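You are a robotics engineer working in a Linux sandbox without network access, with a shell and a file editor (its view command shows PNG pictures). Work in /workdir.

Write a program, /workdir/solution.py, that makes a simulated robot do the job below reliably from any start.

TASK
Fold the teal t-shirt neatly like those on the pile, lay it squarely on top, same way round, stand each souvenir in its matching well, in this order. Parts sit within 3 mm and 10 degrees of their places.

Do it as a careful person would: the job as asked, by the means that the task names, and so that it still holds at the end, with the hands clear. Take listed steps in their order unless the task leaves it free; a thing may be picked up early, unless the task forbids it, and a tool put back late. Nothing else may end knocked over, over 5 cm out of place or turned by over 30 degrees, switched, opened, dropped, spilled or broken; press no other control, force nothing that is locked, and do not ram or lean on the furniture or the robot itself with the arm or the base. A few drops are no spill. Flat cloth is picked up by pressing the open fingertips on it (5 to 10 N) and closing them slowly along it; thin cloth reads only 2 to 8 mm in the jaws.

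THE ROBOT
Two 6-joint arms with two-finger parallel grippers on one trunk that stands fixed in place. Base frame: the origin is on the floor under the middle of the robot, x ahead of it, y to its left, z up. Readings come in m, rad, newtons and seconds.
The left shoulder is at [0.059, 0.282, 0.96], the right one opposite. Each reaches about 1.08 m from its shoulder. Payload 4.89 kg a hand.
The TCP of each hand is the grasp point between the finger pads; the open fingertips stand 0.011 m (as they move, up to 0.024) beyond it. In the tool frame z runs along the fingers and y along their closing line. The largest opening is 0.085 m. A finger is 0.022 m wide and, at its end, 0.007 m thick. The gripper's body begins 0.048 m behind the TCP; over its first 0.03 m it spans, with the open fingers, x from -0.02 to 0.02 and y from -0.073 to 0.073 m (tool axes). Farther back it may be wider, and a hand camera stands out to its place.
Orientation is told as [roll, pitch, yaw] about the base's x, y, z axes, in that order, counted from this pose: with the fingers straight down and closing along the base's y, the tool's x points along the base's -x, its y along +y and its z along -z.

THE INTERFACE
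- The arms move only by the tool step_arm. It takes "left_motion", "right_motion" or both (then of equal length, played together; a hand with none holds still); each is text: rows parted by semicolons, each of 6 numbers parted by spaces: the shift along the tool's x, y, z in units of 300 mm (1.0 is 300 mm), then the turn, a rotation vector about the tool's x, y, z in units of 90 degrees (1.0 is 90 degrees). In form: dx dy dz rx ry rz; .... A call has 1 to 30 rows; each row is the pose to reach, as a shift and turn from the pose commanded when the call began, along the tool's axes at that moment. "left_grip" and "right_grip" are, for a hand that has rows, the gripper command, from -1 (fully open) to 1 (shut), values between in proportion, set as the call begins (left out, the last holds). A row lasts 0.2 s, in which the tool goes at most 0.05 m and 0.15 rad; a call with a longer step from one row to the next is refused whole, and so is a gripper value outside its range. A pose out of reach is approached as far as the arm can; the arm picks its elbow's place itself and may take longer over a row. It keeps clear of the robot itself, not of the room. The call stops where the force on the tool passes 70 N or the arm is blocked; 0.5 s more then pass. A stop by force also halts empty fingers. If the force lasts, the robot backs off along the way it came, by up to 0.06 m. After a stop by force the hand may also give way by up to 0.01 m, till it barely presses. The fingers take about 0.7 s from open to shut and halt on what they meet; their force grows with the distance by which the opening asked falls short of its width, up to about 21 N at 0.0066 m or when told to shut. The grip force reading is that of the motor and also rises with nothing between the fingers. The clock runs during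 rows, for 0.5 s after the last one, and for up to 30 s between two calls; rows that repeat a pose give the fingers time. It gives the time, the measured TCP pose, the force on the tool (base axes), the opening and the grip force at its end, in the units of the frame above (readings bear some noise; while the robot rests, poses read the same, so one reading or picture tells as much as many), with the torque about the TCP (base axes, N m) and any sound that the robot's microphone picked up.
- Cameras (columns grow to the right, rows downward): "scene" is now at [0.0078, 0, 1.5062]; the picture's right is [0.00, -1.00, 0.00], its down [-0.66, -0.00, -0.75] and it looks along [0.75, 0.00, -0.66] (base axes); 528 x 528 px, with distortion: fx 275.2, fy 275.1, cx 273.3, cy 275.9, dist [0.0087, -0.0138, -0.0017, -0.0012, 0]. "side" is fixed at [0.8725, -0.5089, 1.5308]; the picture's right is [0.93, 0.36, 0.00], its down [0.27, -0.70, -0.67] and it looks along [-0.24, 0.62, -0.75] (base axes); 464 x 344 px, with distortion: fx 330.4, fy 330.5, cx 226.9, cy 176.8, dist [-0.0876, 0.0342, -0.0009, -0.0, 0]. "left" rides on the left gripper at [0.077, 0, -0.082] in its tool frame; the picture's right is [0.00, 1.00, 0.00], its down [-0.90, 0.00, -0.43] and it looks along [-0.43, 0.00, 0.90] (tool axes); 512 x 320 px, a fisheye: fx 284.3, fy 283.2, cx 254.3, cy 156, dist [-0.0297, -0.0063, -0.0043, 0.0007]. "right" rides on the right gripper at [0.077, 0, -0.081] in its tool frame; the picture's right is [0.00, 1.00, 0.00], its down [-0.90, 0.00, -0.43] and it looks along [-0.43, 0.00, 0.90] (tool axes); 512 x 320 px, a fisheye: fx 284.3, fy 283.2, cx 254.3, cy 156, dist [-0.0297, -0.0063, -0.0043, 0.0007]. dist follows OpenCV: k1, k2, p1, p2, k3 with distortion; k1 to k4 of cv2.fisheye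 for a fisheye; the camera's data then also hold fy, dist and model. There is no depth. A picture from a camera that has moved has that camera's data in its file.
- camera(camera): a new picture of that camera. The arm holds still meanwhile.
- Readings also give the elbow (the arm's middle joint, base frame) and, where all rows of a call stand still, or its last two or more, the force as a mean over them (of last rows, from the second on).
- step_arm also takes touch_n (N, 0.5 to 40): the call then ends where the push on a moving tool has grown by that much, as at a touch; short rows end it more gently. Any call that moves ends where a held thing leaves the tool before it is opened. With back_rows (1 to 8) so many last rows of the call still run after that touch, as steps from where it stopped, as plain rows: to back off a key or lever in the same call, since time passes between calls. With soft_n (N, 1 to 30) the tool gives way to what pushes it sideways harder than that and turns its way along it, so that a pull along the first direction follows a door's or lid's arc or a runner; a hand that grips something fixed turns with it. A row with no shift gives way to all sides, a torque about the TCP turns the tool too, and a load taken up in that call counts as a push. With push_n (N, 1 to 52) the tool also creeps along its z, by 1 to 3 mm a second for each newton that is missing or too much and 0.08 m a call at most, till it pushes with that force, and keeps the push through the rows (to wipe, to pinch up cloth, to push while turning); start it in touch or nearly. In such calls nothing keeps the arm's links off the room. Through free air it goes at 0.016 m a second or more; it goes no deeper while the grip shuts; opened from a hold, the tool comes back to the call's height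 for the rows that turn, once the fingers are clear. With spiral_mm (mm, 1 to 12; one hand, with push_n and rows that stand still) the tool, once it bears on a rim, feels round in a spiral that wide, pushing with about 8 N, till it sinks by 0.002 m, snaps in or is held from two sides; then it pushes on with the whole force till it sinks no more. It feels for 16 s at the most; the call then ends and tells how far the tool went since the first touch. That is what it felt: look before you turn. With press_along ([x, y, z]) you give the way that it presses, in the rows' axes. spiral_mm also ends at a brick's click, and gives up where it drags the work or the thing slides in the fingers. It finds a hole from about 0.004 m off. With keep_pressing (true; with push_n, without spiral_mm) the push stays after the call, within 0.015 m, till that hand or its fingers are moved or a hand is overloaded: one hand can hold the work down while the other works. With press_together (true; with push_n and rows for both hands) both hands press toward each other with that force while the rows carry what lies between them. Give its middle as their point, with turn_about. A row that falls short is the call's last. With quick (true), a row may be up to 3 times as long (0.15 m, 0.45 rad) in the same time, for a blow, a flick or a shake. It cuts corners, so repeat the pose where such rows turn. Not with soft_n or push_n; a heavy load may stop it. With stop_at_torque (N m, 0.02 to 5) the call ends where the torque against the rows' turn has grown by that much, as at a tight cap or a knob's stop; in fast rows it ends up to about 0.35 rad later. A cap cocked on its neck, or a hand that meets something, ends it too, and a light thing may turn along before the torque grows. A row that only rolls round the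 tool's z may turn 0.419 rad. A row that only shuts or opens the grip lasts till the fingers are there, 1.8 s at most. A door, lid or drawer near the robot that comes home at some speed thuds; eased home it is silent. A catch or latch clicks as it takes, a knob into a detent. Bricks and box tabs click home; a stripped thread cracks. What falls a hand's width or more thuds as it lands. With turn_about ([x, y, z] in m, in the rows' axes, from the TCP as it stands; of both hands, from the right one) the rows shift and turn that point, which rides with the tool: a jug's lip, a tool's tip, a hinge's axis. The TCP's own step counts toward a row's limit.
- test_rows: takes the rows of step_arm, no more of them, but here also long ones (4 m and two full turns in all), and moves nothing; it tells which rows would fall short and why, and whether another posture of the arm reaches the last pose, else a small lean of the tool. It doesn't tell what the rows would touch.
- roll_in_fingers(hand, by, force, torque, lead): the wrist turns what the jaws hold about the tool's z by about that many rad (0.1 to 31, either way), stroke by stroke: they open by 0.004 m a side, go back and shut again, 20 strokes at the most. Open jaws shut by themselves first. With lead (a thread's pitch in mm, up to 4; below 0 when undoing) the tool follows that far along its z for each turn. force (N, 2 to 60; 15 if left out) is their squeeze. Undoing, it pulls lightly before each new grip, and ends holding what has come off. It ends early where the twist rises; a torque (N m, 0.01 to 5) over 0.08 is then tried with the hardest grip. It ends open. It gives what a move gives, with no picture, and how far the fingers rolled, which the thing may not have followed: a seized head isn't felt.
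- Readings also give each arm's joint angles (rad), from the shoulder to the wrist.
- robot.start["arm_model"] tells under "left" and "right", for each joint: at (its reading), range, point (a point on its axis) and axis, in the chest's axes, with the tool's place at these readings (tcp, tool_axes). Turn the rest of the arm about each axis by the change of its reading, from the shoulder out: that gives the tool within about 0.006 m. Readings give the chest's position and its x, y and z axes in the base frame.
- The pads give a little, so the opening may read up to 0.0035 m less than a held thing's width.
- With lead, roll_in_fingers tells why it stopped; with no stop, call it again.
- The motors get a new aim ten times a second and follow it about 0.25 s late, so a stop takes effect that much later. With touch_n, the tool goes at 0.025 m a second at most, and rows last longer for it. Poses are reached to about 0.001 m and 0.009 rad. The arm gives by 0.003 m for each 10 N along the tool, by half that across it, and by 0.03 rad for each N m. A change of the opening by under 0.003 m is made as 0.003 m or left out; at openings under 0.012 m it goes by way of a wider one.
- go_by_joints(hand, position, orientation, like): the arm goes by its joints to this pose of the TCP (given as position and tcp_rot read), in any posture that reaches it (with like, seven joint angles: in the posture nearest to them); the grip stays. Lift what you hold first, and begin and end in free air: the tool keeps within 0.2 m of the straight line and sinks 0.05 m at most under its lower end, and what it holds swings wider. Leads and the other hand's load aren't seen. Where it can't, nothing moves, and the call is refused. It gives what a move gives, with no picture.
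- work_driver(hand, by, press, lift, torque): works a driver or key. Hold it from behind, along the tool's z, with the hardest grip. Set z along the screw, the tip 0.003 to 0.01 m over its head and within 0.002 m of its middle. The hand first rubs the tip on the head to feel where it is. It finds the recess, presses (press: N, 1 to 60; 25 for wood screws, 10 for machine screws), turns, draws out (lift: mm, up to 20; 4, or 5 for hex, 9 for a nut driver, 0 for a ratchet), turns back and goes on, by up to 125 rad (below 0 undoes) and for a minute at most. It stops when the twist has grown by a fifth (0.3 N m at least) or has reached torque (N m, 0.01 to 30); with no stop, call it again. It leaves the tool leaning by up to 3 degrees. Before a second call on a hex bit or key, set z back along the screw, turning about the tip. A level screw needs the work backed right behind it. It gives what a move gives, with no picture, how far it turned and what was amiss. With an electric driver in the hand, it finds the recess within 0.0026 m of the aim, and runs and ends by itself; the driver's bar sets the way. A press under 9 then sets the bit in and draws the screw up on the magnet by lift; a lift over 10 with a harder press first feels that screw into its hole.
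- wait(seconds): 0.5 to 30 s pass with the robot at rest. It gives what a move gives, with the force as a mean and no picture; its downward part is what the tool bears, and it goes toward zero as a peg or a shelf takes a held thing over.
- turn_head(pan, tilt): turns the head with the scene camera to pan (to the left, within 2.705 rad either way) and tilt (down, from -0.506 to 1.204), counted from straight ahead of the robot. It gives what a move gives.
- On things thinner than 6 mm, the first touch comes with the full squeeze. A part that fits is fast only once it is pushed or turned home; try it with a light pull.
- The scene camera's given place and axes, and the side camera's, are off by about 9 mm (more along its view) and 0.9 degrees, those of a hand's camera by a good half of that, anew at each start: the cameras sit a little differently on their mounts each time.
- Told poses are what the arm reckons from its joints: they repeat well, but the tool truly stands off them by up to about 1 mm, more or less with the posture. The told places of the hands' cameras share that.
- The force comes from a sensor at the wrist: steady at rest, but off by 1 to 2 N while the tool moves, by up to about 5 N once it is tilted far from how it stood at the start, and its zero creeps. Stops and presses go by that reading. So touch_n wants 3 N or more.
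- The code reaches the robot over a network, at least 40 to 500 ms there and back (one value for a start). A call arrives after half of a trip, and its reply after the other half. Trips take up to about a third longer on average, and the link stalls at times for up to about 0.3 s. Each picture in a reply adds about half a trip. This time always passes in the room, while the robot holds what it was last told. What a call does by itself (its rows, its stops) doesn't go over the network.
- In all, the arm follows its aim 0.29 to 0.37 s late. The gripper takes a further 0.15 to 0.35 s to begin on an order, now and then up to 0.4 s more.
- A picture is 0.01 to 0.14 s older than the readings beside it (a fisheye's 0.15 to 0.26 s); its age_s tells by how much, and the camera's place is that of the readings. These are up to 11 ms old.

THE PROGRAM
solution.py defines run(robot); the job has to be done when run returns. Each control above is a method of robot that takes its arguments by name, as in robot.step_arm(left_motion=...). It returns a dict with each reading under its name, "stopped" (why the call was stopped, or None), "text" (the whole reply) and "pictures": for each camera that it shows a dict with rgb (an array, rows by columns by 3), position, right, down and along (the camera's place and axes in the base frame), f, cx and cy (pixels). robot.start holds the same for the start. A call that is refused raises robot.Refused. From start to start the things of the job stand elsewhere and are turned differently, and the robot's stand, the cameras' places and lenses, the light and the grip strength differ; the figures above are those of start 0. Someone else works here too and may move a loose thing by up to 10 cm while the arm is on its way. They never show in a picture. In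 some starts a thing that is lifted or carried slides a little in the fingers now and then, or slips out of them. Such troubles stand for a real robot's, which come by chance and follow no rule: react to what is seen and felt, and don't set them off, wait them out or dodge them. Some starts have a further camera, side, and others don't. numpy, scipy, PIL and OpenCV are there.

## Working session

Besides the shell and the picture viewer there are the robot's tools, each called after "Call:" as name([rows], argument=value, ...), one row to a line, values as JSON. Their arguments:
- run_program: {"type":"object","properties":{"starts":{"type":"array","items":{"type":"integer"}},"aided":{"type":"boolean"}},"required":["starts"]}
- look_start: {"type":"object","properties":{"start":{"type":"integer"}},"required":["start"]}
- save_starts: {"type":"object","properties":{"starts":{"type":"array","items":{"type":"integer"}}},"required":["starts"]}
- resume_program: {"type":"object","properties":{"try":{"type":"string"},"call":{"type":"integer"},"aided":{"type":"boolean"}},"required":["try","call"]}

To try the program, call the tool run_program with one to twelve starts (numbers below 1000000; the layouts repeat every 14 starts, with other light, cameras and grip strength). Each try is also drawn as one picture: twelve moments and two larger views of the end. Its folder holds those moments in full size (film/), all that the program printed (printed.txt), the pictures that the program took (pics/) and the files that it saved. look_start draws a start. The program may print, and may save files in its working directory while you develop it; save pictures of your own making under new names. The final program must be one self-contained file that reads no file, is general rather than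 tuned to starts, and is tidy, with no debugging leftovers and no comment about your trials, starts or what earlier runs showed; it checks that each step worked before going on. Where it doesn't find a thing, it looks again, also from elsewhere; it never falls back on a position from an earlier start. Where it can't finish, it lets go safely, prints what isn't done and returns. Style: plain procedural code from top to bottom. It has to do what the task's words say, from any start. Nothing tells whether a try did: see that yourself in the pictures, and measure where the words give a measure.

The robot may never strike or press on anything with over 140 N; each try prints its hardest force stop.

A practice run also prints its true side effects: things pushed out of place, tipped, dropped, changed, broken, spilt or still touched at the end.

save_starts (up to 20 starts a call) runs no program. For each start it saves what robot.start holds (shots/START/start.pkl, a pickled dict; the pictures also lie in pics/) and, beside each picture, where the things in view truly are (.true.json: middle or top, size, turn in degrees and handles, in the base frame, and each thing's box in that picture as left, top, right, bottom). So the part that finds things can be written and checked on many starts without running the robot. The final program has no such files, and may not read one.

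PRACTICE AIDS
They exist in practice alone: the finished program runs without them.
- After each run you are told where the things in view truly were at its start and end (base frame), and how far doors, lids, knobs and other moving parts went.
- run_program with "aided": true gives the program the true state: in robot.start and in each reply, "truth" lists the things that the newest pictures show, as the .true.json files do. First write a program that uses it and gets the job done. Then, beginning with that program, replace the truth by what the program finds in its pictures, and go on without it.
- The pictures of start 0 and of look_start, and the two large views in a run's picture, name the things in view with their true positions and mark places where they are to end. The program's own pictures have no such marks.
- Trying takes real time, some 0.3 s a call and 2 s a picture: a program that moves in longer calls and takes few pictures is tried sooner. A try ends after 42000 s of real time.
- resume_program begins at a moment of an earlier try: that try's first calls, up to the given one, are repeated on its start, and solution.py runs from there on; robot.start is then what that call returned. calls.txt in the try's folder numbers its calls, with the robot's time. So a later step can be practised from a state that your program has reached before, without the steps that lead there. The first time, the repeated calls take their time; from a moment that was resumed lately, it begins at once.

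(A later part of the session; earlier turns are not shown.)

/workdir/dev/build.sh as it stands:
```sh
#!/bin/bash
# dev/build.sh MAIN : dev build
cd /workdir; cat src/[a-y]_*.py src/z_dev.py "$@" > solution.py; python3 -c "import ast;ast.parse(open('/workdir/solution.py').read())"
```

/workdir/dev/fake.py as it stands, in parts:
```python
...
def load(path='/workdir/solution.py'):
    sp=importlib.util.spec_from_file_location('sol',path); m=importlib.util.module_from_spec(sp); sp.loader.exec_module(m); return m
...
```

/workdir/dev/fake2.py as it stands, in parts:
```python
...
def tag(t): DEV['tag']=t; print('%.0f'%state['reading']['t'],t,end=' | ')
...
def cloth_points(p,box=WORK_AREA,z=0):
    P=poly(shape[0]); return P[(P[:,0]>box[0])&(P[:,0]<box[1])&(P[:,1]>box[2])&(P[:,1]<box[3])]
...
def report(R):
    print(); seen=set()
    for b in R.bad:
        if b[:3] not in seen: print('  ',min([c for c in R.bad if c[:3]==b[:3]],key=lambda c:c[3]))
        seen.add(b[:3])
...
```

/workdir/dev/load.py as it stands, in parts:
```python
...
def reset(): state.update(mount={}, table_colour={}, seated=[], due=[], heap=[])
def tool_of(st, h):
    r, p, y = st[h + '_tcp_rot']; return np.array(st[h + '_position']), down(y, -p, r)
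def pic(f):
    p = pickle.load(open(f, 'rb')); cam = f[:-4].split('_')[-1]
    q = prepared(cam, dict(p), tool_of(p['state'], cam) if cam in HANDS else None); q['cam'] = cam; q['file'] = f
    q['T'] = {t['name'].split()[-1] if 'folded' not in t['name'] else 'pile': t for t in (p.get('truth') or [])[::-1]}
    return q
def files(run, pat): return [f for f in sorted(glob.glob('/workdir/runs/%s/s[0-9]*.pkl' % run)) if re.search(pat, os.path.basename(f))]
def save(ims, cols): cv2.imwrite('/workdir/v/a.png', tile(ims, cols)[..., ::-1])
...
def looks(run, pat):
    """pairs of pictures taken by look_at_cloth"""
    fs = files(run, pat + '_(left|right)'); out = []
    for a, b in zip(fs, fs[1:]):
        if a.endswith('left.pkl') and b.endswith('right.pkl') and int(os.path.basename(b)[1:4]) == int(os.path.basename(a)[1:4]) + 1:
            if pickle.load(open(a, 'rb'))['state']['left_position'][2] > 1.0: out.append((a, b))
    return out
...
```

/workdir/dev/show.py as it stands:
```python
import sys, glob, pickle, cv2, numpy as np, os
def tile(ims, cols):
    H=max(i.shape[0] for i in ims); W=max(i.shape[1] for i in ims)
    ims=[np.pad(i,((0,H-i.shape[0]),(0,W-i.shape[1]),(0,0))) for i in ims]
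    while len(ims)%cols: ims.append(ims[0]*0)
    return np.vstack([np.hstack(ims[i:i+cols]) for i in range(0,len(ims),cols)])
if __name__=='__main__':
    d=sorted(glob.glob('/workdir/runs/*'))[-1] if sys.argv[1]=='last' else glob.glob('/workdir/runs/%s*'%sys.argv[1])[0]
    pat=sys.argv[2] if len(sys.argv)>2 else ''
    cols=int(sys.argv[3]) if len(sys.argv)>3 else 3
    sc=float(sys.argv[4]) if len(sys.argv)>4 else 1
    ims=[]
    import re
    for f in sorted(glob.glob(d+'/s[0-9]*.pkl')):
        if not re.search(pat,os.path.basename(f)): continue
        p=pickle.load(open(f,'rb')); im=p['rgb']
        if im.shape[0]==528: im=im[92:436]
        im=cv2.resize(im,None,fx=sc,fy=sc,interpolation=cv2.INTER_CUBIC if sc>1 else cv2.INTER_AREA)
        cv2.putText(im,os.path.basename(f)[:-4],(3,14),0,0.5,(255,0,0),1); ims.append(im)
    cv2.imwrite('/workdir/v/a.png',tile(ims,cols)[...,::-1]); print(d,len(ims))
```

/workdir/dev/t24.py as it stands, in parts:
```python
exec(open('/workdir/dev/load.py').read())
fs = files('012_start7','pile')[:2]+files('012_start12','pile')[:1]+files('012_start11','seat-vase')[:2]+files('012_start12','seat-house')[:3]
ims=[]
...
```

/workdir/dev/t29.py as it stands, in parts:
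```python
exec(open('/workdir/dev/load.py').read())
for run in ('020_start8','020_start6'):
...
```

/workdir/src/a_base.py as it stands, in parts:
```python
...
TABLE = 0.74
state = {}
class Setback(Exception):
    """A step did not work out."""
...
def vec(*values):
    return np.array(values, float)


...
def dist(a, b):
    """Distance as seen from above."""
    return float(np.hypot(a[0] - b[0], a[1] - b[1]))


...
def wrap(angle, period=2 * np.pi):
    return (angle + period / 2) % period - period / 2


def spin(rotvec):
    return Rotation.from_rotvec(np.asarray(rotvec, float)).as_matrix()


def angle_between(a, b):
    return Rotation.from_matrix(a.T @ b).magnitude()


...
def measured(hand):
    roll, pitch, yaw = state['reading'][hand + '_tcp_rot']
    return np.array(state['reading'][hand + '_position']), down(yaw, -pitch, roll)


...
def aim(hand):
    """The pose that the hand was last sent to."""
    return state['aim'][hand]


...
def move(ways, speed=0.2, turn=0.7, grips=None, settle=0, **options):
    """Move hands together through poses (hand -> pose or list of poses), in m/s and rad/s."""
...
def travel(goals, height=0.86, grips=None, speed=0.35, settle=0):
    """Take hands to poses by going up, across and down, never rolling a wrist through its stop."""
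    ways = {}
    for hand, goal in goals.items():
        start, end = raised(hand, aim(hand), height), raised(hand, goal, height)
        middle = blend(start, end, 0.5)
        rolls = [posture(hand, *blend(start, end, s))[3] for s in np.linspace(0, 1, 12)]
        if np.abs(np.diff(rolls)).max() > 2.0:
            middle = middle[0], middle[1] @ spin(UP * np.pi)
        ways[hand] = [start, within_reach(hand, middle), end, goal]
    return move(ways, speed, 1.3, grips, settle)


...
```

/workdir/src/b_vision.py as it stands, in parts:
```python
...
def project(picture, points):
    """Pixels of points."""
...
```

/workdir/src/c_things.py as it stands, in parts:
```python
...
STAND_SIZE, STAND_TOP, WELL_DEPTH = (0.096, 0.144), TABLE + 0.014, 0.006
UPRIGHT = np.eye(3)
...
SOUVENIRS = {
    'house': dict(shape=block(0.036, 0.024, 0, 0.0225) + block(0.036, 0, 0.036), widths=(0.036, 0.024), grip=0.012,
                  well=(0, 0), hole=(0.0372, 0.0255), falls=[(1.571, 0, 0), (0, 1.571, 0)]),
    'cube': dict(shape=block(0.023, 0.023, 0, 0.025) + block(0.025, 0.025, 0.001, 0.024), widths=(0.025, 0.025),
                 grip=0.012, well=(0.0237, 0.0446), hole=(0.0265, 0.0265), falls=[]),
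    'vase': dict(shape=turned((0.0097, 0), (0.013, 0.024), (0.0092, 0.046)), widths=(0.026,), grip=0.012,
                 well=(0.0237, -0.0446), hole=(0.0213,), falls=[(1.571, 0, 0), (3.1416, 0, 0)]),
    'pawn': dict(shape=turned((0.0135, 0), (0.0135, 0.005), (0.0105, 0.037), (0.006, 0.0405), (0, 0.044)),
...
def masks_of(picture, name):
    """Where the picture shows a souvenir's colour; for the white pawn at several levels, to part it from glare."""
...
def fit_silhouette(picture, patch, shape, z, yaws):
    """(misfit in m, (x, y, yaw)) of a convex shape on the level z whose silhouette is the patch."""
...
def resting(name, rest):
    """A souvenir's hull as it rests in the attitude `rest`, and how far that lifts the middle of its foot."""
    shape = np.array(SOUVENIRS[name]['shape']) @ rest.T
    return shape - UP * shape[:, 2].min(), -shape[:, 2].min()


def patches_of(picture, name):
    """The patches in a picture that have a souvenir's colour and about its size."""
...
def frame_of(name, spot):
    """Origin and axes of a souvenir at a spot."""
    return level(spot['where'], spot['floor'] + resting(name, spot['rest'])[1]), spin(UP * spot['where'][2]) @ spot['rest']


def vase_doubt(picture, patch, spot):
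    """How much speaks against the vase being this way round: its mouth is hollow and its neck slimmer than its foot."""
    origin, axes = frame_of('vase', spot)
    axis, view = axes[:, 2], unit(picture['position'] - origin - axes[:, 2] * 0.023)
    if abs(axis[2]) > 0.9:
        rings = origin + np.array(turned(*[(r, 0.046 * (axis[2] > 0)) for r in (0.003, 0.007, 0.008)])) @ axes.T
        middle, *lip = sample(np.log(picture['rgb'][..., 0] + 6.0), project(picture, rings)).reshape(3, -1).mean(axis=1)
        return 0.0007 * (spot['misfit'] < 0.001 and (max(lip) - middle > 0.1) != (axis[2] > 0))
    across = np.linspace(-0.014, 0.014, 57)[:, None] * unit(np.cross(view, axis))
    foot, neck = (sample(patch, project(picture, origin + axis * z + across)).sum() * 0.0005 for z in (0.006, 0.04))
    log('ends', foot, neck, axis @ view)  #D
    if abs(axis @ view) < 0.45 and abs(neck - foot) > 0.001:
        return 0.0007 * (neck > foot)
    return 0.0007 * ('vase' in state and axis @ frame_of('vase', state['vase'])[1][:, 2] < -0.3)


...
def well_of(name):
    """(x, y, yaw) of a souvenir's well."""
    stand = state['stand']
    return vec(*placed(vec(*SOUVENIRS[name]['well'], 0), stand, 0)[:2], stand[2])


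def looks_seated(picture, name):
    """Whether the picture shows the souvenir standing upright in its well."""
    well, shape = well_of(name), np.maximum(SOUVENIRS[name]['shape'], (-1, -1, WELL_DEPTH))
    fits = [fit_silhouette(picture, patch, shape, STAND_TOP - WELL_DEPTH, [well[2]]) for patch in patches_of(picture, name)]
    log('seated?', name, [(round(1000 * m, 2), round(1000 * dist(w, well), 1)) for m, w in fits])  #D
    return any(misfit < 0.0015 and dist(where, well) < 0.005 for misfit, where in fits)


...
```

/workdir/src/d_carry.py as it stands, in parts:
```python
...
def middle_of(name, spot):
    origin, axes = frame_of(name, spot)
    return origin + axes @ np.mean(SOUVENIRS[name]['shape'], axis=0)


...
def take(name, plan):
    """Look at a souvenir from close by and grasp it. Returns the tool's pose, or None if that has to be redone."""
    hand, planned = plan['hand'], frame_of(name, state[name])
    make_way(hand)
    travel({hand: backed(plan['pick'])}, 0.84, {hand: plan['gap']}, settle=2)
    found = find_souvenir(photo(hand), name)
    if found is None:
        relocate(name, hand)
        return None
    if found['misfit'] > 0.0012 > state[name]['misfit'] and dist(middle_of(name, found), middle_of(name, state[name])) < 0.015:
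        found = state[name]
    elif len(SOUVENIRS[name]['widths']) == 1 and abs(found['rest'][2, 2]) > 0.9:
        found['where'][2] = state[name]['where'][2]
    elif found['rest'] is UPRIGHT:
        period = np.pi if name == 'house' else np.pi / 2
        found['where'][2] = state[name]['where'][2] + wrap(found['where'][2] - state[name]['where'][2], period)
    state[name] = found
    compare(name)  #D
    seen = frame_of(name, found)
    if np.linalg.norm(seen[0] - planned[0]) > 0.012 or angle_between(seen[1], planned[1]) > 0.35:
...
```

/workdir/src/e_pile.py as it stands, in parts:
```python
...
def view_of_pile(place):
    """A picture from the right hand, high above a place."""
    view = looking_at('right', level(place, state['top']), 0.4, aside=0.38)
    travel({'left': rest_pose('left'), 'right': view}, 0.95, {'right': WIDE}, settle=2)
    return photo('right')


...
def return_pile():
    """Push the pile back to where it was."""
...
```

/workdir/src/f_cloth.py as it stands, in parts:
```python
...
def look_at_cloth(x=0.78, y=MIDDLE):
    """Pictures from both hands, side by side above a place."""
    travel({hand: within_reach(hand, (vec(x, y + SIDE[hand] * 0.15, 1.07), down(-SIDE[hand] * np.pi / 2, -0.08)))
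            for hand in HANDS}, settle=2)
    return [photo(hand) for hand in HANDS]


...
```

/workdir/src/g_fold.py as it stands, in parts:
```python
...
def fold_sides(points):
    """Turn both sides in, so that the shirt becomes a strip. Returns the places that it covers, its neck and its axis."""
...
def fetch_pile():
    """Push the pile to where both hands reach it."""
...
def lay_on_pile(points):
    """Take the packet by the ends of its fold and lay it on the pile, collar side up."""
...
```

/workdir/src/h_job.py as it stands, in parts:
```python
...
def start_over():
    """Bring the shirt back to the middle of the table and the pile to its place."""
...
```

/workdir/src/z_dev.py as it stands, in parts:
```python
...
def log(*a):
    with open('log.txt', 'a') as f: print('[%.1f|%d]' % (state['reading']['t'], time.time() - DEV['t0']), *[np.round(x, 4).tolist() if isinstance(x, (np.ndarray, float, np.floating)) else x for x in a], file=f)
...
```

```bash
cd /workdir && cat src/g_fold.py
```

```text
# ---------------------------------------------------------------- folding

SHIRT_LENGTH = 0.48


def swing(start, end, rise):
    """Points that carry a flap from one place to another: up in a quarter circle, across and gently down."""
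    way, rise = unit(level(end - start, 0)), min(rise, dist(start, end) / 2)
    climb = [start + (way * (1 - np.cos(angle)) + UP * np.sin(angle)) * rise for angle in np.radians([30, 60, 90])]
    return climb + [level(end - way * rise, start[2] + rise), end]


def lay_face_down(width):
    """Draw the shirt, held by its hem, over the table's edge, so that it lies on its face with the collar toward the robot."""
    near = state['near']
    end = near + SHIRT_LENGTH - 0.035
    haul([both(near - 0.07, height, width, 0.5, 0.6) for height in (0.53, 0.36)], settle=2)
    way = (near + 0.12, 0.3, 0.6), (end - 0.13, 0.14, 0.45), (end, 0.03, 0.3), (end, 0.014, 0.3)
    haul([both(x, height, width, 0.5, tilt) for x, height, tilt in way], 0.2)
    release(HANDS)


def find_neck(points, along):
    """The middle between the two peaks of the neck, at the end of the cloth from which `along` leads away."""
    left = np.cross(UP, along)
    up, aside = points @ along, points @ left
    places = np.arange(aside.min(), aside.max(), 0.002)
    edge = np.array([up[np.abs(aside - place) < 0.002].min(initial=2.0) for place in places])
    offsets, fits = np.arange(-0.072, 0.073, 0.002), []
    for middle, half, slope in product(places[edge < up.min() + 0.03], (0.046, 0.051, 0.056), np.arange(-0.2, 0.21, 0.04)):
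        neckline = np.interp(np.abs(offsets) - half, (-0.05, -0.02, 0, 0.013, 0.03), (0.008, 0.006, 0, 0.013, 0.022))
        rest = np.interp(middle + offsets, places, edge, 2.0, 2.0) - neckline - slope * offsets
        fits.append((np.minimum(np.abs(rest - np.median(rest)), 0.008).mean(), middle, np.median(rest)))
    _, middle, end = min(fits)
    return along * end + left * middle


def shirt_axis(points):
    """The direction from the neck to the hem of the shirt that lies spread out."""
    far = np.percentile(points[:, 0], 99)
    rows = [points[np.abs(points[:, 0] - far + back) < 0.004] for back in np.arange(0.05, 0.23, 0.02)]
    middles = [vec(row[:, 0].mean(), (row[:, 1].min() + row[:, 1].max()) / 2, 0) for row in rows if len(row)]
    return unit(vec(1, np.polyfit(*np.array(middles + [find_neck(points, AHEAD)] * 3).T[:2], 1)[0], 0))


def turn_in(spots, ends, outwards, gap):
    """Pinch one side of the shirt at spots (hand -> place) and swing it inward to the given ends."""
    side = np.sign(outwards[1])
    poses = {hand: pinch_pose(hand, spot, heading(-side * 0.55), gap, 0.4) if SIDE[hand] == side
             else pinch_pose(hand, spot, heading(side * 0.7), gap, 0.56) for hand, spot in spots.items()}
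    if len(spots) == 1:
        make_way(*spots)
    # The hand from the other side comes in low, under its partner's forearm.
    hover({hand: (p + (UP * 0.035 - outwards * 0.18) * (SIDE[hand] != side), axes) for hand, (p, axes) in poses.items()}, gap)
    move({hand: (p + UP * 0.04, axes) for hand, (p, axes) in poses.items()}, settle=2)
    missed = pinch(poses)
    if not missed:
        steps = [{} for _ in range(5)]
        for hand, spot in spots.items():
            way = swing(level(spot, TABLE + 0.004), level(ends[hand], TABLE + 0.016), 0.06)
            for step, tip, share in zip(steps, way, (0.4, 0.8, 1, 1, 1)):
                step[hand] = tipped(hand, tip, spin(np.cross(UP, outwards) * 0.25 * share * (SIDE[hand] == side)) @ poses[hand][1])
        haul(steps, 0.15)
    release(spots, 0.03)
    for hand in spots:
        if SIDE[hand] != side:
            move({hand: (vec(0.74, MIDDLE - side * 0.15, 0.9), aim(hand)[1])}, 0.35)
    return not missed


def fold_side(points, neck, along, hand, bite, gap):
    """Turn one side of the shirt in: that side's hand takes the hem's corner, the other one the sleeve."""
    outwards = np.cross(UP, along) * SIDE[hand]
    up, out = (points - neck) @ along, (points - neck) @ outwards
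    tip, inward = corner(points[up < 0.27], outwards)
    spots = {OTHER[hand]: tip + inward * (bite + 0.006)}
    if out[up > 0.33].max() > 0.125:
        height = up[out > out[up > up.max() - 0.08].max() - 0.04].max() - 0.035
        spots[hand] = neck + along * height + outwards * (out[np.abs(up - height) < 0.01].max() - bite)
    ends = {}
    for holder, spot in spots.items():
        line, pull = (0.103 - bite, 0) if holder == hand else (0.12 - bite / 2, 0.015)
        ends[holder] = spot - outwards * 2 * ((spot - neck) @ outwards - line) - along * pull
    log('side', hand, {h: np.round([(s - neck) @ along, (s - neck) @ outwards, (ends[h] - neck) @ outwards], 3).tolist() for h, s in spots.items()})  #D
    return turn_in(spots, ends, outwards, gap)


def lies_spread(points):
    """Whether the shirt lies at its full size, with neither shoulder tucked under."""
    along = shirt_axis(points)
    up, aside = (points - find_neck(points, along)).dot(np.c_[along, np.cross(UP, along)]).T
    shoulders = aside[up < 0.1]
    log('spread?', up.max(), len(points) * 4e-6, shoulders.min(), shoulders.max())  #D
    return up.max() > 0.42 and len(points) * 0.002 ** 2 > 0.135 and min(-shoulders.min(), shoulders.max()) > 0.16


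def fold_sides(points):
    """Turn both sides in, so that the shirt becomes a strip. Returns the places that it covers, its neck and its axis."""
    along, bite, gap = shirt_axis(points), 0.003, 0.03
    for turns in range(5):
        neck = find_neck(points, along)
        up, aside = (points - neck) @ along, (points - neck) @ np.cross(UP, along)  #D
        log('frame', neck, along, 'length', up.max(), 'widths', [[int(1000 * f(aside[np.abs(up - u) < 0.005], initial=0)) for f in (np.min, np.max)] for u in (0.06, 0.14, 0.22, 0.3, 0.37)])  #D
        aside = (points - neck) @ np.cross(UP, along)
        if np.abs(aside).max() < 0.135 or turns == 4:
            break
        if not fold_side(points, neck, along, max(HANDS, key=lambda hand: (aside * SIDE[hand]).max()), bite, gap):
            bite, gap = bite + 0.004, gap + 0.006
        points = cloth_points(look_at_cloth(), z=TABLE + 0.008)
    return points, neck, along


def fold_half(points, neck, along):
    """Bring the strip's hem over to the collar."""
    left = np.cross(UP, along)
    up, aside = (points - neck) @ along, (points - neck) @ left
    height = min(np.percentile(up, 99.5) - 0.04, (1.02 - neck[0]) / along[0])
    row = aside[np.abs(up - height) < 0.01]
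    spots = {hand: neck + along * height + left * SIDE[hand] * ((row * SIDE[hand]).max() - 0.008) for hand in HANDS}
    poses = {hand: pinch_pose(hand, spot, heading(-SIDE[hand] * 0.6), 0.036, 0.4) for hand, spot in spots.items()}
    log('half', neck, along, 'length', up.max(), height, row.min(), row.max(), [pose[1][:, 2].round(2).tolist() for pose in poses.values()])  #D
    pinch_at(poses, 0.036)
    shift = -along * 2 * (height - FOLDED[0]) - left * (row.max() + row.min()) / 2
    ways = {hand: swing(level(spot, TABLE + 0.008), level(spot + shift, TABLE + 0.03), 0.075) for hand, spot in spots.items()}
    haul([{hand: tipped(hand, ways[hand][k], poses[hand][1]) for hand in HANDS} for k in range(5)], 0.16)
    release(HANDS, 0.03)


def packet_fold(points):
    """The middle of the packet's fold, which is its far edge, the yaw square to it, and the packet's width there."""
    middle = np.median(points[:, 1])
    edge = np.array([(y, points[np.abs(points[:, 1] - y) < 0.003, 0].max()) for y in middle + np.linspace(-0.07, 0.07, 15)])
    ahead = heading(-np.arctan(np.polyfit(*edge.T, 1)[0]))
    far, left = np.mean(edge @ ahead[1::-1]), np.cross(UP, ahead)
    right_end, left_end = np.percentile((points @ left)[points @ ahead > far - 0.04], (0.5, 99.5))
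    return ahead * far + left * (left_end + right_end) / 2, bearing(ahead), left_end - right_end


def is_neat(points):
    """Whether the packet is square and of the size of those on the pile."""
    _, yaw, at_fold = packet_fold(points)
    length, width, _ = np.ptp(points @ spin(UP * yaw), axis=0)
    filled = len(points) * 0.002 ** 2 / (length * width)
    log('neat?', at_fold, length, width, filled)  #D
    return at_fold > 0.175 and 0.195 < width < 0.242 and 0.19 < length < 0.25 and filled > 0.83


def holding_fold(middle, yaw, tilt, half, gap=0.0):
    """Poses of both hands at the ends of the packet's fold."""
    turn = spin(UP * yaw) @ spin(-LEFT * tilt)
    return {hand: tips_at(middle + heading(yaw + np.pi / 2) * SIDE[hand] * half, turn @ down(-SIDE[hand] * np.pi / 2, 0.3), gap)
            for hand in HANDS}


def over_pile(pile, half, *way):
    """Steps of both hands with the fold, given as distance ahead of the pile's middle, height over it and tilt."""
    return [holding_fold(placed(vec(ahead, 0.005, height), pile, PILE_TOP), pile[2], tilt, half) for ahead, height, tilt in way]


LAYING = ((0.0, 0.26, 0.7), (0.135, 0.26, 1.1), (0.135, 0.21, 1.1), (0.03, 0.125, 0.95), (-0.062, 0.035, 0.85),
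          (-0.092, 0.015, 0.85))


def ready_for_packet(pile):
    """Whether the pile at (x, y, yaw) lies on the table, clear of the packet and within reach of both hands."""
    corners = placed(block(0.225, 0.206, 0), pile, 0)
    return (corners[:, 0].min() > state['near'] - 0.015 and corners[:, 1].max() < state['border']
            and all(reachable(hand, *step[hand], 0.809) for step in over_pile(pile, 0.085, *LAYING) for hand in HANDS))


def fetch_pile():
    """Push the pile to where both hands reach it."""
    state.setdefault('home', look_at_pile())
    for _ in range(5):
        here = state['pile']
        if ready_for_packet(here):
            return
        goals = [vec(x, state['border'] - gap - 0.1125 * np.sin(yaw) - 0.103 * np.cos(yaw), yaw)
                 for x, gap, yaw in product(np.arange(0.7, 0.87, 0.02), (0.022, 0.04), np.arange(0.0, 0.6, 0.1))]
        goals = [goal for goal in goals if all(ready_for_packet(goal + slack) for slack in (vec(0.012, -0.01, 0), vec(-0.025, 0.008, 0.13)))]
        if not goals:
            break
        shove_pile(sorted(goals, key=lambda goal: abs(wrap(bearing(goal - here) - (goal[2] + here[2] + np.pi) / 2))
                          + 0.08 * abs(goal[2] - here[2]) / dist(goal, here))[:12])
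    raise Setback('cannot bring the pile within reach')


def lay_on_pile(points):
    """Take the packet by the ends of its fold and lay it on the pile, collar side up."""
    fold, yaw, width = packet_fold(points)
    log('packet', fold, yaw, width, 'neck', spin(-UP * yaw) @ (find_neck(points, heading(yaw)) - fold))  #D
    half, back = min(width / 2 - 0.02, 0.1), -heading(yaw)
    poses = holding_fold(level(fold + back * 0.006, TABLE + 0.004), yaw, 0, half, 0.055)
    pinch_at(poses, 0.055)
    state['top'] = PILE_TOP + 0.025
    haul([holding_fold(level(fold + back * way, TABLE + height), yaw, 0, half)
          for way, height in ((0.02, 0.08), (0.08, 0.2), (0.1, 0.28))], 0.15)
    views('hang')  #D
    steps = over_pile(state['pile'], half, *LAYING)
    haul(steps[:2], 0.15, settle=5)
    haul(steps[2:], 0.12)
    grip({hand: 0.03 for hand in HANDS}, 2)
    steps = over_pile(state['pile'], half, (-0.132, 0.025, 0.85)) + over_pile(state['pile'], half + 0.05, (-0.152, 0.1, 0.6))
    move({hand: [step[hand] for step in steps] for hand in HANDS}, 0.12)


def lies_squarely(picture, pile):
    """Whether nothing hangs out over the pile at (x, y, yaw), and the print shows in its place on top."""
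    box, z, axes = np.repeat(pile[:2], 2) + (-0.22, 0.22, -0.22, 0.22), PILE_TOP + 0.015, spin(UP * pile[2])[:2, :2]
    beyond = np.abs((cloth_points([picture], box, z)[:, :2] - pile[:2]) @ axes).max(axis=0) - np.array(FOLDED) / 2
    red, places = top_view(picture, picture['rgb'][..., 0], box, 0.002, z)
    places = (places[..., :2] - pile[:2]) @ axes
    red *= (np.abs(places) < (0.1, 0.07)).all(axis=-1)
    for emblem in blobs(morph(red > 0.55 * np.percentile(red, 99.5), cv2.MORPH_OPEN, 5), 250)[:1]:
        along, across = (places[emblem].min(axis=0) + places[emblem].max(axis=0)) / 2
        log('square?', beyond, along, across, emblem.sum())  #D
        return beyond.max() < 0.014 and emblem.sum() < 1500 and -0.07 < along < -0.01 and abs(across) < 0.02
    return False


def take_off_pile():
    """Pinch the shirt that lies on the pile."""
    make_way('right')
    p, axes = pinch_pose('right', state['pile'], heading(state['pile'][2]), 0.04)
    hover({'right': (p + UP * 0.06, axes)}, 0.04)
    move({'right': (p + UP * 0.035, axes)}, 0.025, touch_n=5)
    log('on pile', tips('right'), force('right'))  #D
    grip({'right': 0.0}, 5)
    log('on pile', opening('right'), force('right'))  #D
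    move({'right': (aim('right')[0] + UP * 0.04, axes)}, 0.1)
```

```bash
cd /workdir && cat > dev/t30.py <<'E'
exec(open('/workdir/dev/load.py').read())
ims=[]
for fall in (1.571,1.42):
  SOUVENIRS['vase']['falls'][0]=(fall,0,0)
  for s in (3,4,5,7,8,10,0):
    fs=files('020_start%d'%s,'seat-vase')[-6:-2]
    for f in fs:
        reset(); state.pop('vase',None); state['mount']=pickle.load(open(f,'rb'))['mount']; p=pic(f); t=p['T'].get('vase')
        if not t: continue
        ps=list(patches_of(p,'vase')); out=[]
        for patch in ps:
            rest=spin((fall,0,0)); m,w=fit_silhouette(p,patch,resting('vase',rest)[0],TABLE,np.arange(8)*np.pi/4)
            o,a=frame_of('vase',dict(where=vec(*w),rest=rest,floor=TABLE)); out.append((int(patch.sum()),round(m*1000,2),np.round((o+a[:,2]*0.023-t['centre'])*1000,1).tolist()))
        print(fall,s,f[-24:],round(p['position'][2],3),out)
        if fall==1.42 and p['position'][2]<0.89:
            c=project(p,[t['centre']])[0].astype(int); im=p['rgb'].copy(); m=masks_of(p,'vase')[0]
            im2=im.copy(); im2[m]=(im2[m]*0.5+[0,0,127]).astype(np.uint8)
            for i in (im,im2): ims.append(cv2.resize(i[c[1]-40:c[1]+40,c[0]-40:c[0]+40],(200,200),interpolation=cv2.INTER_NEAREST))
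save(ims[:24],8)
E
python3 dev/t30.py
```

```text
1.571 3 /s052_seat-vase_left.pkl 0.831 [(1440, np.float64(1.96), [1.5, -1.0, 1.0])]
1.571 3 /s053_seat-vase_left.pkl 0.984 [(1296, np.float64(0.52), [-1.0, 0.6, 1.0])]
1.571 3 /s054_seat-vase_left.pkl 0.936 [(2311, np.float64(0.54), [0.2, -0.0, 1.0])]
1.571 3 /s055_seat-vase_left.pkl 0.831 [(1444, np.float64(2.07), [1.1, -1.3, 1.0])]
1.571 4 /s051_seat-vase_left.pkl 0.842 [(1584, np.float64(2.49), [-0.7, 4.7, 1.0])]
1.571 4 /s052_seat-vase_left.pkl 0.972 [(1613, np.float64(0.61), [0.3, -2.6, 1.0])]
1.571 4 /s053_seat-vase_left.pkl 0.925 [(2640, np.float64(0.46), [0.5, -1.5, 1.0])]
1.571 4 /s054_seat-vase_left.pkl 0.843 [(1573, np.float64(2.34), [-0.1, 4.8, 1.0])]
1.571 5 /s050_seat-vase_left.pkl 0.842 [(1740, np.float64(1.62), [-1.3, 0.2, 1.0])]
1.571 5 /s051_seat-vase_left.pkl 0.973 [(1562, np.float64(0.64), [0.9, -0.4, 1.0])]
1.571 5 /s052_seat-vase_left.pkl 0.926 [(2516, np.float64(0.44), [0.5, 0.5, 1.0])]
1.571 5 /s053_seat-vase_left.pkl 0.841 [(1747, np.float64(1.59), [-1.3, 0.6, 1.0])]
1.571 7 /s052_seat-vase_left.pkl 0.829 [(1748, np.float64(1.68), [1.9, 0.6, 1.0])]
1.571 7 /s053_seat-vase_left.pkl 0.972 [(1399, np.float64(0.43), [1.3, 0.3, 1.0])]
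1.571 7 /s054_seat-vase_left.pkl 0.925 [(2652, np.float64(0.47), [1.1, 0.3, 1.0])]
1.571 7 /s055_seat-vase_left.pkl 0.829 [(1751, np.float64(1.62), [2.1, 0.7, 1.0])]
1.571 8 /s052_seat-vase_left.pkl 0.846 [(1616, np.float64(1.63), [-1.0, -0.1, 1.0])]
1.571 8 /s053_seat-vase_left.pkl 0.98 [(1451, np.float64(0.76), [0.7, -1.1, 1.0])]
1.571 8 /s054_seat-vase_left.pkl 0.933 [(2314, np.float64(0.52), [0.5, -0.3, 1.0])]
1.571 8 /s055_seat-vase_left.pkl 0.846 [(1621, np.float64(1.56), [-0.7, -0.6, 1.0])]
1.571 10 /s054_seat-vase_left.pkl 0.851 [(1589, np.float64(2.32), [-0.8, 1.4, 1.0])]
1.571 10 /s055_seat-vase_left.pkl 0.985 [(1311, np.float64(0.54), [-2.1, 0.2, 1.0])]
1.571 10 /s056_seat-vase_left.pkl 0.937 [(2281, np.float64(0.55), [-1.0, 0.9, 1.0])]
1.571 10 /s057_seat-vase_left.pkl 0.85 [(1590, np.float64(2.24), [-0.1, -1.2, 1.0])]
1.571 0 /s055_seat-vase_left.pkl 0.846 [(1806, np.float64(1.68), [-1.9, -0.9, 1.0])]
1.571 0 /s056_seat-vase_left.pkl 0.973 [(1568, np.float64(0.61), [-0.4, -1.7, 1.0])]
1.571 0 /s057_seat-vase_left.pkl 0.926 [(2531, np.float64(0.51), [-0.3, -0.5, 1.0])]
1.571 0 /s058_seat-vase_left.pkl 0.846 [(1821, np.float64(1.69), [-2.1, -1.0, 1.0])]
1.42 3 /s052_seat-vase_left.pkl 0.831 [(1440, np.float64(0.39), [-3.9, -2.2, 1.0])]
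1.42 3 /s053_seat-vase_left.pkl 0.984 [(1296, np.float64(0.26), [-0.7, 0.7, 1.0])]
1.42 3 /s054_seat-vase_left.pkl 0.936 [(2311, np.float64(0.38), [0.4, 0.1, 1.0])]
1.42 3 /s055_seat-vase_left.pkl 0.831 [(1444, np.float64(0.4), [-4.5, -2.3, 1.0])]
1.42 4 /s051_seat-vase_left.pkl 0.842 [(1584, np.float64(0.99), [-0.1, -0.9, 1.0])]
1.42 4 /s052_seat-vase_left.pkl 0.972 [(1613, np.float64(0.43), [0.3, -2.5, 1.0])]
1.42 4 /s053_seat-vase_left.pkl 0.925 [(2640, np.float64(0.36), [0.5, -1.7, 1.0])]
1.42 4 /s054_seat-vase_left.pkl 0.843 [(1573, np.float64(0.97), [-0.0, -0.4, 1.0])]
1.42 5 /s050_seat-vase_left.pkl 0.842 [(1740, np.float64(0.36), [-0.9, -3.7, 1.0])]
1.42 5 /s051_seat-vase_left.pkl 0.973 [(1562, np.float64(0.47), [0.9, -0.3, 1.0])]
1.42 5 /s052_seat-vase_left.pkl 0.926 [(2516, np.float64(0.38), [0.5, 0.3, 1.0])]
1.42 5 /s053_seat-vase_left.pkl 0.841 [(1747, np.float64(0.36), [-0.9, -3.2, 1.0])]
1.42 7 /s052_seat-vase_left.pkl 0.829 [(1748, np.float64(0.37), [-2.9, 0.2, 1.0])]
1.42 7 /s053_seat-vase_left.pkl 0.972 [(1399, np.float64(0.24), [1.2, 0.3, 1.0])]
1.42 7 /s054_seat-vase_left.pkl 0.925 [(2652, np.float64(0.32), [1.4, 0.3, 1.0])]
1.42 7 /s055_seat-vase_left.pkl 0.829 [(1751, np.float64(0.37), [-2.6, 0.3, 1.0])]
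1.42 8 /s052_seat-vase_left.pkl 0.846 [(1616, np.float64(0.44), [-0.5, -3.9, 1.0])]
1.42 8 /s053_seat-vase_left.pkl 0.98 [(1451, np.float64(0.61), [0.6, -1.0, 1.0])]
1.42 8 /s054_seat-vase_left.pkl 0.933 [(2314, np.float64(0.45), [0.5, -0.5, 1.0])]
1.42 8 /s055_seat-vase_left.pkl 0.846 [(1621, np.float64(0.46), [-0.2, -4.2, 1.0])]
1.42 10 /s054_seat-vase_left.pkl 0.851 [(1589, np.float64(0.4), [-4.2, -1.7, 1.0])]
1.42 10 /s055_seat-vase_left.pkl 0.985 [(1311, np.float64(0.32), [-1.8, 0.3, 1.0])]
1.42 10 /s056_seat-vase_left.pkl 0.937 [(2281, np.float64(0.38), [-0.8, 1.1, 1.0])]
1.42 10 /s057_seat-vase_left.pkl 0.85 [(1590, np.float64(0.37), [-4.3, -1.5, 1.0])]
1.42 0 /s055_seat-vase_left.pkl 0.846 [(1806, np.float64(0.37), [-1.7, -4.6, 1.0])]
1.42 0 /s056_seat-vase_left.pkl 0.973 [(1568, np.float64(0.45), [-0.4, -1.6, 1.0])]
1.42 0 /s057_seat-vase_left.pkl 0.926 [(2531, np.float64(0.47), [-0.3, -0.7, 1.0])]
1.42 0 /s058_seat-vase_left.pkl 0.846 [(1821, np.float64(0.39), [-1.6, -4.7, 1.0])]
```

```bash
cd /workdir && cat dev/looks.py; python3 - <<'E'
import re
def sub(f,a,b):
    s=open(f).read(); assert s.count(a)==1,(f,a,s.count(a)); open(f,'w').write(s.replace(a,b))
sub('src/c_things.py',"falls=[(1.571, 0, 0), (3.1416, 0, 0)]","falls=[(1.42, 0, 0), (3.1416, 0, 0)]")
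sub('src/a_base.py',"""    return move(ways, speed, 1.3, grips, settle)
""","""    done = move(ways, speed, 1.3, grips, settle)
    if settle:
        # At rest in free air the reading is the commanded pose; this drops what presses and stops have left over.
        for hand in goals: log('drift', hand, (measured(hand)[0] - aim(hand)[0]) * 1000, angle_between(measured(hand)[1], aim(hand)[1])) if np.linalg.norm(measured(hand)[0] - aim(hand)[0]) > 0.0015 else 0  #D
        state['aim'].update({hand: measured(hand) for hand in goals})
    return done
""")
sub('src/d_carry.py',"""    if found['misfit'] > 0.0012 > state[name]['misfit'] and dist(middle_of(name, found), middle_of(name, state[name])) < 0.015:
        found = state[name]
""","""    worse = found['misfit'] > 0.0012 > state[name]['misfit'] or state[name]['rest'] is not UPRIGHT
    if worse and dist(middle_of(name, found), middle_of(name, state[name])) < 0.012:
        found = state[name]
""")
E
```

```text
"""looks.py RUNS PATTERN BOX STEP COLS [slice]"""
exec(open('/workdir/dev/load.py').read())
box=eval(sys.argv[3]); step=float(sys.argv[4]); ims=[]
for r in sys.argv[1].split(','):
    for d in sorted(glob.glob('/workdir/runs/'+r),key=lambda d:(d.split('_start')[0],int(d.split('start')[-1]))):
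        L=looks(os.path.basename(d),sys.argv[2])
        if len(sys.argv)>6: L=eval('L['+sys.argv[6]+']')
        for pair in L: ims.append(drawn(load_look(pair),box,step))
save(ims,int(sys.argv[5])); print(len(ims))
```

```bash
cd /workdir && grep -h 'plan \(house\|cube\|pawn\|tower\|vase\)' runs/019_*/log.txt | grep True | awk '{print $7,$8}' | sort | uniq -c; grep -c 'spiral ' runs/019_*/log.txt | tr '\n' ' '; cat dev/fake2.py; cat dev/main_full.py
```

```text
     44 [0, 0]
      4 [17, 17]
      1 [26, 26]
     15 [9, 9]
runs/019_start16/log.txt:2 runs/019_start17/log.txt:2 runs/019_start18/log.txt:1 runs/019_start19/log.txt:3 runs/019_start20/log.txt:2 runs/019_start21/log.txt:2 runs/019_start22/log.txt:3 runs/019_start23/log.txt:1 runs/019_start24/log.txt:3 runs/019_start25/log.txt:3 runs/019_start26/log.txt:2 runs/019_start27/log.txt:2 """Kinematic stand-in: checks rows and reach of the cloth moves."""
import sys; sys.path.insert(0,'/workdir/dev')
exec(open('/workdir/dev/load.py').read())
exec(open('/workdir/dev/links.py').read())
class Fake:
    class Refused(Exception): pass
    def __init__(s):
        s.pose={h:rest_pose(h) for h in HANDS}; s.r={'t':0.0,'stopped':None,'text':''}; s.bad=[]
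        for h in HANDS: s.r[h+'_grip_width']=0.085; s.r[h+'_gripper_force']=0
        s.sync()
    def sync(s):
        for h in HANDS:
            p,R=s.pose[h]; s.r[h+'_position']=list(p); s.r[h+'_tcp_rot']=list(Rotation.from_matrix(R@FINGERS_DOWN).as_euler('xyz'))
            w=s.r[h+'_grip_width']; low=(p+R[:,2]*tip_depth(w))[2]-0.011*abs(R[2,0])-abs(R[2,1])*(w/2+0.004)
            s.r[h+'_force']=[0,0,max(0,TABLE+0.002-low)*3300]
            if low<TABLE-0.005: s.bad.append((s.r['t'],h,'deep',round(low,4)))
    def step_arm(s,**kw):
        s.r=dict(s.r); way={}
        for h in HANDS:
            if h+'_motion' not in kw: continue
            rows=np.array([[float(x) for x in row.split()] for row in kw[h+'_motion'].split(';')]); n=len(rows); assert n<=30
            p0,R0=last=s.pose[h]; k=3 if kw.get('quick') else 1; way[h]=[]
            for row in rows:
                p=p0+R0@row[:3]*0.3; R=R0@spin(row[3:]*np.pi/2)
                assert np.linalg.norm(p-last[0])<=0.0501*k and angle_between(last[1],R)<=0.1501*k,(h,row)
                last=(p,R); way[h].append(last)
                if not reachable(h,p,R,0.8135): s.bad.append((round(s.r['t'],1),DEV['tag'],h,np.round(p,3).tolist(),np.round(posture(h,p,R),3).tolist()))
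            s.pose[h]=last
            if h+'_grip' in kw: s.r[h+'_grip_width']=max(0.003,(1-kw[h+'_grip'])/2*0.085)
        for i in range(n):
            P={h:(way[h][i] if h in way else s.pose[h]) for h in HANDS}
            H={h:P[h][0]+np.vstack([hand_hull(s.r[h+'_grip_width']),[(x,y,z) for x in(-.04,0,.04) for y in (-.04,0,.04) for z in (-.1,-.14,-.18,-.24)]])@P[h][1].T for h in HANDS}
            d=np.linalg.norm(H['left'][:,None]-H['right'][None],axis=2).min()
            c=clearance(P['left'],P['right'])
            if c[0]<0.05: s.bad.append((round(s.r['t'],1),DEV['tag'],'links',c,i,n))
            if d<0.025: s.bad.append((round(s.r['t'],1),DEV['tag'],'close',round(d,3),i,n,P['left'][0].round(2),P['right'][0].round(2)))
        s.r['t']+=n*0.2+0.7; s.sync(); return s.r
DEV={'tag':''}
def log(*a):
    if a[0] in ('half',): print(a[-1],end=' ')
def tag(t): DEV['tag']=t; print('%.0f'%state['reading']['t'],t,end=' | ')
def views(t): pass
def true_corner(p): pass
def check_reply(*a): pass
def photo(c): return None
def poly(P):
    im=np.zeros((700,700),np.uint8); cv2.fillPoly(im,[np.round((np.array(P)-[0.3,-0.7])/0.002).astype(np.int32)],1)
    return np.c_[np.argwhere(im)[:,::-1]*0.002+[0.3,-0.7],np.zeros(int(im.sum()))]
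shape=[None]
def cloth_points(p,box=WORK_AREA,z=0):
    P=poly(shape[0]); return P[(P[:,0]>box[0])&(P[:,0]<box[1])&(P[:,1]>box[2])&(P[:,1]<box[3])]
_release=release
def release(*a):
    if nxt: shape[0]=nxt.pop(0)
    _release(*a)
def shows_print(*a): return True
def compare(*a): pass
def look_at_pile(): travel({'left': rest_pose('left'), 'right': looking_at('right', level(state['pile'], 0.78), 0.4, aside=0.38)}, 0.95); return state['pile']
DEV['last']=[]
HOMES=[(0.887,-0.507,-0.57),(0.829,-0.613,-0.24),(0.847,-0.614,0.445),(0.781,-0.616,0.15),(0.856,-0.576,0.12),(0.857,-0.638,0.3),(0.834,-0.52,-0.47),(0.75,-0.737,0.17),(0.748,-0.53,0.2),(0.854,-0.491,0.55),(0.873,-0.62,0.21),(0.81,-0.707,0.21),(0.858,-0.604,-0.4),(0.769,-0.628,0.19),(0.92,-0.6,0),(0.9,-0.7,0.4)]
def report(R):
    print(); seen=set()
    for b in R.bad:
        if b[:3] not in seen: print('  ',min([c for c in R.bad if c[:3]==b[:3]],key=lambda c:c[3]))
        seen.add(b[:3])
tuck=0
for near,small,diag in ((0.545,1,0),(0.545,0,1),(0.6,0,0),(0.6,1,1)):
    R=Fake(); state.update(robot=R,reading=R.r,near=near,aim=dict(R.pose)); M=MIDDLE; DEV.update(small=small,diagonal=diag); tip=(0.87,-0.06)
    shape[0]=[tip,(tip[0]+0.1,tip[1]-0.1),(tip[0]-0.1,tip[1]-0.1)]
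    nxt=[[(0.83,0.26),(0.88,0),(0.84,-0.25),(0.72,0)],[(near+.42,0.28),(near+.42,-0.3),(near+0.24,-0.18),(near+0.12,-0.19),(near+0.2,0.1)],[(near+.42,0.15),(near+.42,-0.19),(near+0.07,-0.18),(near+0.07,0.14)]]
    tag('hem'); w=take_hem(1)
    tag('laydown'); lay_face_down(0.31); e=near+.445+0.035
    full=lambda s:[(e,M+s*(.1 if tuck else .16)),(e-.25,M+s*.17),(e-.24,M+s*.22),(e-.33,M+s*.27),(e-.44,M+s*.055),(e-.43,M)]
    done=lambda s:[(e,M+s*.07),(e-.41,M+s*.1),(e-.44,M+s*.055),(e-.43,M)]
    shape[0]=full(1)+full(-1)[::-1]
    nxt=[done(1)+full(-1)[::-1],done(1)+done(-1)[::-1]]
    tag('sides'); F=fold_sides()
    tag('half'); fold_half(*F)
    shape[0]=[(e-.23,M+.1),(e-.23,M-.1),(e-.46,M-.1),(e-.46,M+.1)]
    P=cloth_points(look_at_cloth(0.72)); state['border']=M-0.11; state['top']=PILE_TOP
    state['pile']=vec(*HOMES[0]); state.pop('home',None); tag('fetch'); fetch_pile(); print(state['pile'],end='')
    tag('lay'); lay_on_pile(P); tag('return'); return_pile(); tag('end'); report(R)
_shove=shove_pile
def log(*a):
    if a[0]=='shove': print('g%.0f/%d'%(a[5]*1000,a[7]),end='')
def shove_pile(g): t=time.time(); _shove(g); print('->',state['pile'].round(2),'%.1fs'%(time.time()-t),end=' ')
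for near in eval(sys.argv[1]) if len(sys.argv)>1 else ():
  for H in HOMES:
    R=Fake(); state.update(robot=R,reading=R.r,near=near,aim=dict(R.pose),pile=vec(*H),border=-0.14); state.pop('home',None); print(near,H,end=' ')
    try: fetch_pile(); print('| back',end=' '); return_pile()
    except Setback as e: print(e,end='')
    report(R)
LP = [0.5346, 0.6668, 0.5821, 0.556, 0.683, 0.5193, 0.5957, 0.5092, 0.6646, 0.629, 0.5397, 0.6048]
def variants():
    k = int(np.argmin(np.abs(np.array(LP) - state['robot'].start['left_position'][0])))
    DEV.update(small=k % 2, diagonal=k % 4 > 1); log('variant', k, DEV['small'], DEV['diagonal'])
_run = run
def run(robot):
    try: _run(robot); print('t', state['reading']['t'], state['seated'])
    except Exception as e:
        log(traceback.format_exc()); print('CRASH', DEV['tag'], repr(e))
```

```bash
cd /workdir && cat > dev/t31.py <<'E'
exec(open('/workdir/dev/load.py').read())
from multiprocessing import Pool
def one(d):
    out=[]
    for name in SOUVENIRS:
        for f in files(os.path.basename(d),'seat-'+name+'_(left|right)'):
            raw=pickle.load(open(f,'rb')); T={t['name'].split()[-1]:t for t in raw.get('truth') or []}; cam=f[:-4].split('_')[-1]
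            if name not in T or 'stand' not in T: continue
            t,s=T[name],T['stand']; state['stand']=vec(*s['centre'][:2],np.radians(s['yaw'])); well=well_of(name)
            if dist(well,t['centre'])>0.012 or t['centre'][2]>0.785: continue
            tool=tool_of(raw['state'],cam)
            if np.linalg.norm(tool[0]-t['centre'])<0.06: continue
            reset(); state['mount']=raw['mount']; p=pic(f)
            shape=np.maximum(SOUVENIRS[name]['shape'],(-1,-1,WELL_DEPTH))
            fits=[fit_silhouette(p,patch,shape,STAND_TOP-WELL_DEPTH,[well[2]]) for patch in patches_of(p,name)]
            m,w=min(fits,default=(9e-3,well))
            out.append((name,t.get('tilt'),round(m*1000,2),round(dist(w,well)*1000,1),round(np.degrees(wrap(w[2]-well[2])),1),f[14:]))
    return out
res=sum(Pool(8).map(one,sorted(glob.glob('/workdir/runs/01[6-9]_*')+glob.glob('/workdir/runs/020_*'))),[])
for name in SOUVENIRS:
    ok=[r for r in res if r[0]==name and r[1]<3]; print(name,len(ok),np.percentile([r[2] for r in ok],(10,50,90,97,100)))
    for r in sorted(ok,key=lambda r:-r[2])[:3]: print('   ',r)
    for r in res:
        if r[0]==name and r[1]>=3: print('  LEAN',r)
E
python3 dev/t31.py
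```

```text
house 38 [0.354  0.43   0.513  0.5289 0.67  ]
    ('house', 0, np.float64(0.67), 1.6, np.float64(1.8), '018_start2/s052_seat-house_left.pkl')
    ('house', 0, np.float64(0.53), 0.8, np.float64(-0.6), '018_start9/s051_seat-house_left.pkl')
    ('house', 0, np.float64(0.52), 0.1, np.float64(2.2), '018_start3/s053_seat-house_left.pkl')
cube 34 [0.32   0.37   0.485  0.5101 0.52  ]
    ('cube', 0, np.float64(0.52), 0.8, np.float64(1.1), '018_start6/s069_seat-cube_left.pkl')
    ('cube', 0, np.float64(0.51), 2.1, np.float64(1.4), '019_start24/s058_seat-cube_left.pkl')
    ('cube', 0, np.float64(0.51), 0.8, np.float64(2.5), '020_start6/s016_seat-cube_left.pkl')
  LEAN ('cube', 16, np.float64(0.83), 1.4, np.float64(-0.5), '020_start8/s019_seat-cube_left.pkl')
vase 28 [0.348 0.62  0.826 0.998 1.16 ]
    ('vase', 0, np.float64(1.16), 1.2, np.float64(1.8), '019_start21/s061_seat-vase_left.pkl')
    ('vase', 0, np.float64(0.96), 2.5, np.float64(-10.6), '018_start11/s065_seat-vase_left.pkl')
    ('vase', 0, np.float64(0.84), 1.2, np.float64(4.6), '019_start25/s066_seat-vase_left.pkl')
  LEAN ('vase', 180, np.float64(0.55), 0.6, np.float64(3.6), '018_start5/s067_seat-vase_left.pkl')
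pawn 35 [0.274  0.4    0.962  1.2758 1.85  ]
    ('pawn', 0, np.float64(1.85), 1.1, np.float64(3.0), '018_start7/s065_seat-pawn_left.pkl')
    ('pawn', 0, np.float64(1.28), 0.7, np.float64(-3.8), '019_start24/s066_seat-pawn_left.pkl')
    ('pawn', 0, np.float64(1.07), 1.1, np.float64(3.4), '019_start27/s064_seat-pawn_left.pkl')
  LEAN ('pawn', 13, np.float64(3.1), 4.1, np.float64(0.3), '019_start22/s065_seat-pawn_left.pkl')
tower 36 [0.325 0.38  0.51  2.752 4.64 ]
    ('tower', 0, np.float64(4.64), 3.0, np.float64(-0.4), '019_start25/s075_seat-tower_left.pkl')
    ('tower', 0, np.float64(2.87), 2.8, np.float64(0.3), '018_start11/s073_seat-tower_left.pkl')
    ('tower', 0, np.float64(0.51), 2.0, np.float64(2.8), '019_start17/s071_seat-tower_left.pkl')
```

```bash
cd /workdir && python3 - <<'E'
def sub(f,a,b):
    s=open(f).read(); assert s.count(a)==1,(f,a,s.count(a)); open(f,'w').write(s.replace(a,b))
sub('src/c_things.py',"""    return any(misfit < 0.0015 and dist(where, well) < 0.005 for misfit, where in fits)""",
"""    most = 0.0014 if len(SOUVENIRS[name]['widths']) == 1 else 0.0007
    return any(misfit < most and dist(where, well) < 0.005 for misfit, where in fits)""")
sub('src/c_things.py',"""    log('ends', foot, neck, axis @ view)  #D\n""","")
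sub('dev/fake2.py',"for near,small,diag in ((0.545,1,0),(0.545,0,1),(0.6,0,0),(0.6,1,1)):","for near,small,diag in ((0.545,1,0),(0.6,0,0)):")
sub('dev/fake2.py',"F=fold_sides()","F=fold_sides(cloth_points(look_at_cloth()))")
sub('dev/fake2.py',"tag('lay'); lay_on_pile(P); tag('return'); return_pile(); tag('end'); report(R)",
"""tag('lay'); lay_on_pile(P); view_of_pile(state['pile']); tag('over'); start_over(); tag('again'); fetch_pile(); _views=views
    def views(t):
        if t=='hang': raise Setback('x')
    for slip in (['left'],['right'],[]):
        try: lay_on_pile(P)
        except Setback: pass
        for h in slip: R.r[h+'_grip_width']=0.0
        tag('slip%s'%slip); start_over(); fetch_pile()
    views=_views
    tag('return'); return_pile(); tag('end'); report(R)""")
E
python3 dev/fake2.py; dev/build.sh dev/main_rigid2.py
```

```text
0 hem | 88 laydown | 97 sides | 136 half | [[0.32, -0.22, -0.92], [0.32, 0.22, -0.92]] 150 fetch | [ 0.8199 -0.2834  0.3   ]166 lay | 191 over | 191 over | 224 again | 248 slip['left'] | 248 over | 299 slip['right'] | 299 over | 350 slip[] | 350 over | 388 return | 403 end | 
0 hem | 86 laydown | 95 sides | 133 half | [[0.44, -0.3, -0.85], [0.38, 0.26, -0.89]] 147 fetch | [ 0.8199 -0.2834  0.3   ]164 lay | 188 over | 188 over | 221 again | 246 slip['left'] | 246 over | 296 slip['right'] | 296 over | 346 slip[] | 346 over | 385 return | 400 end | 
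```

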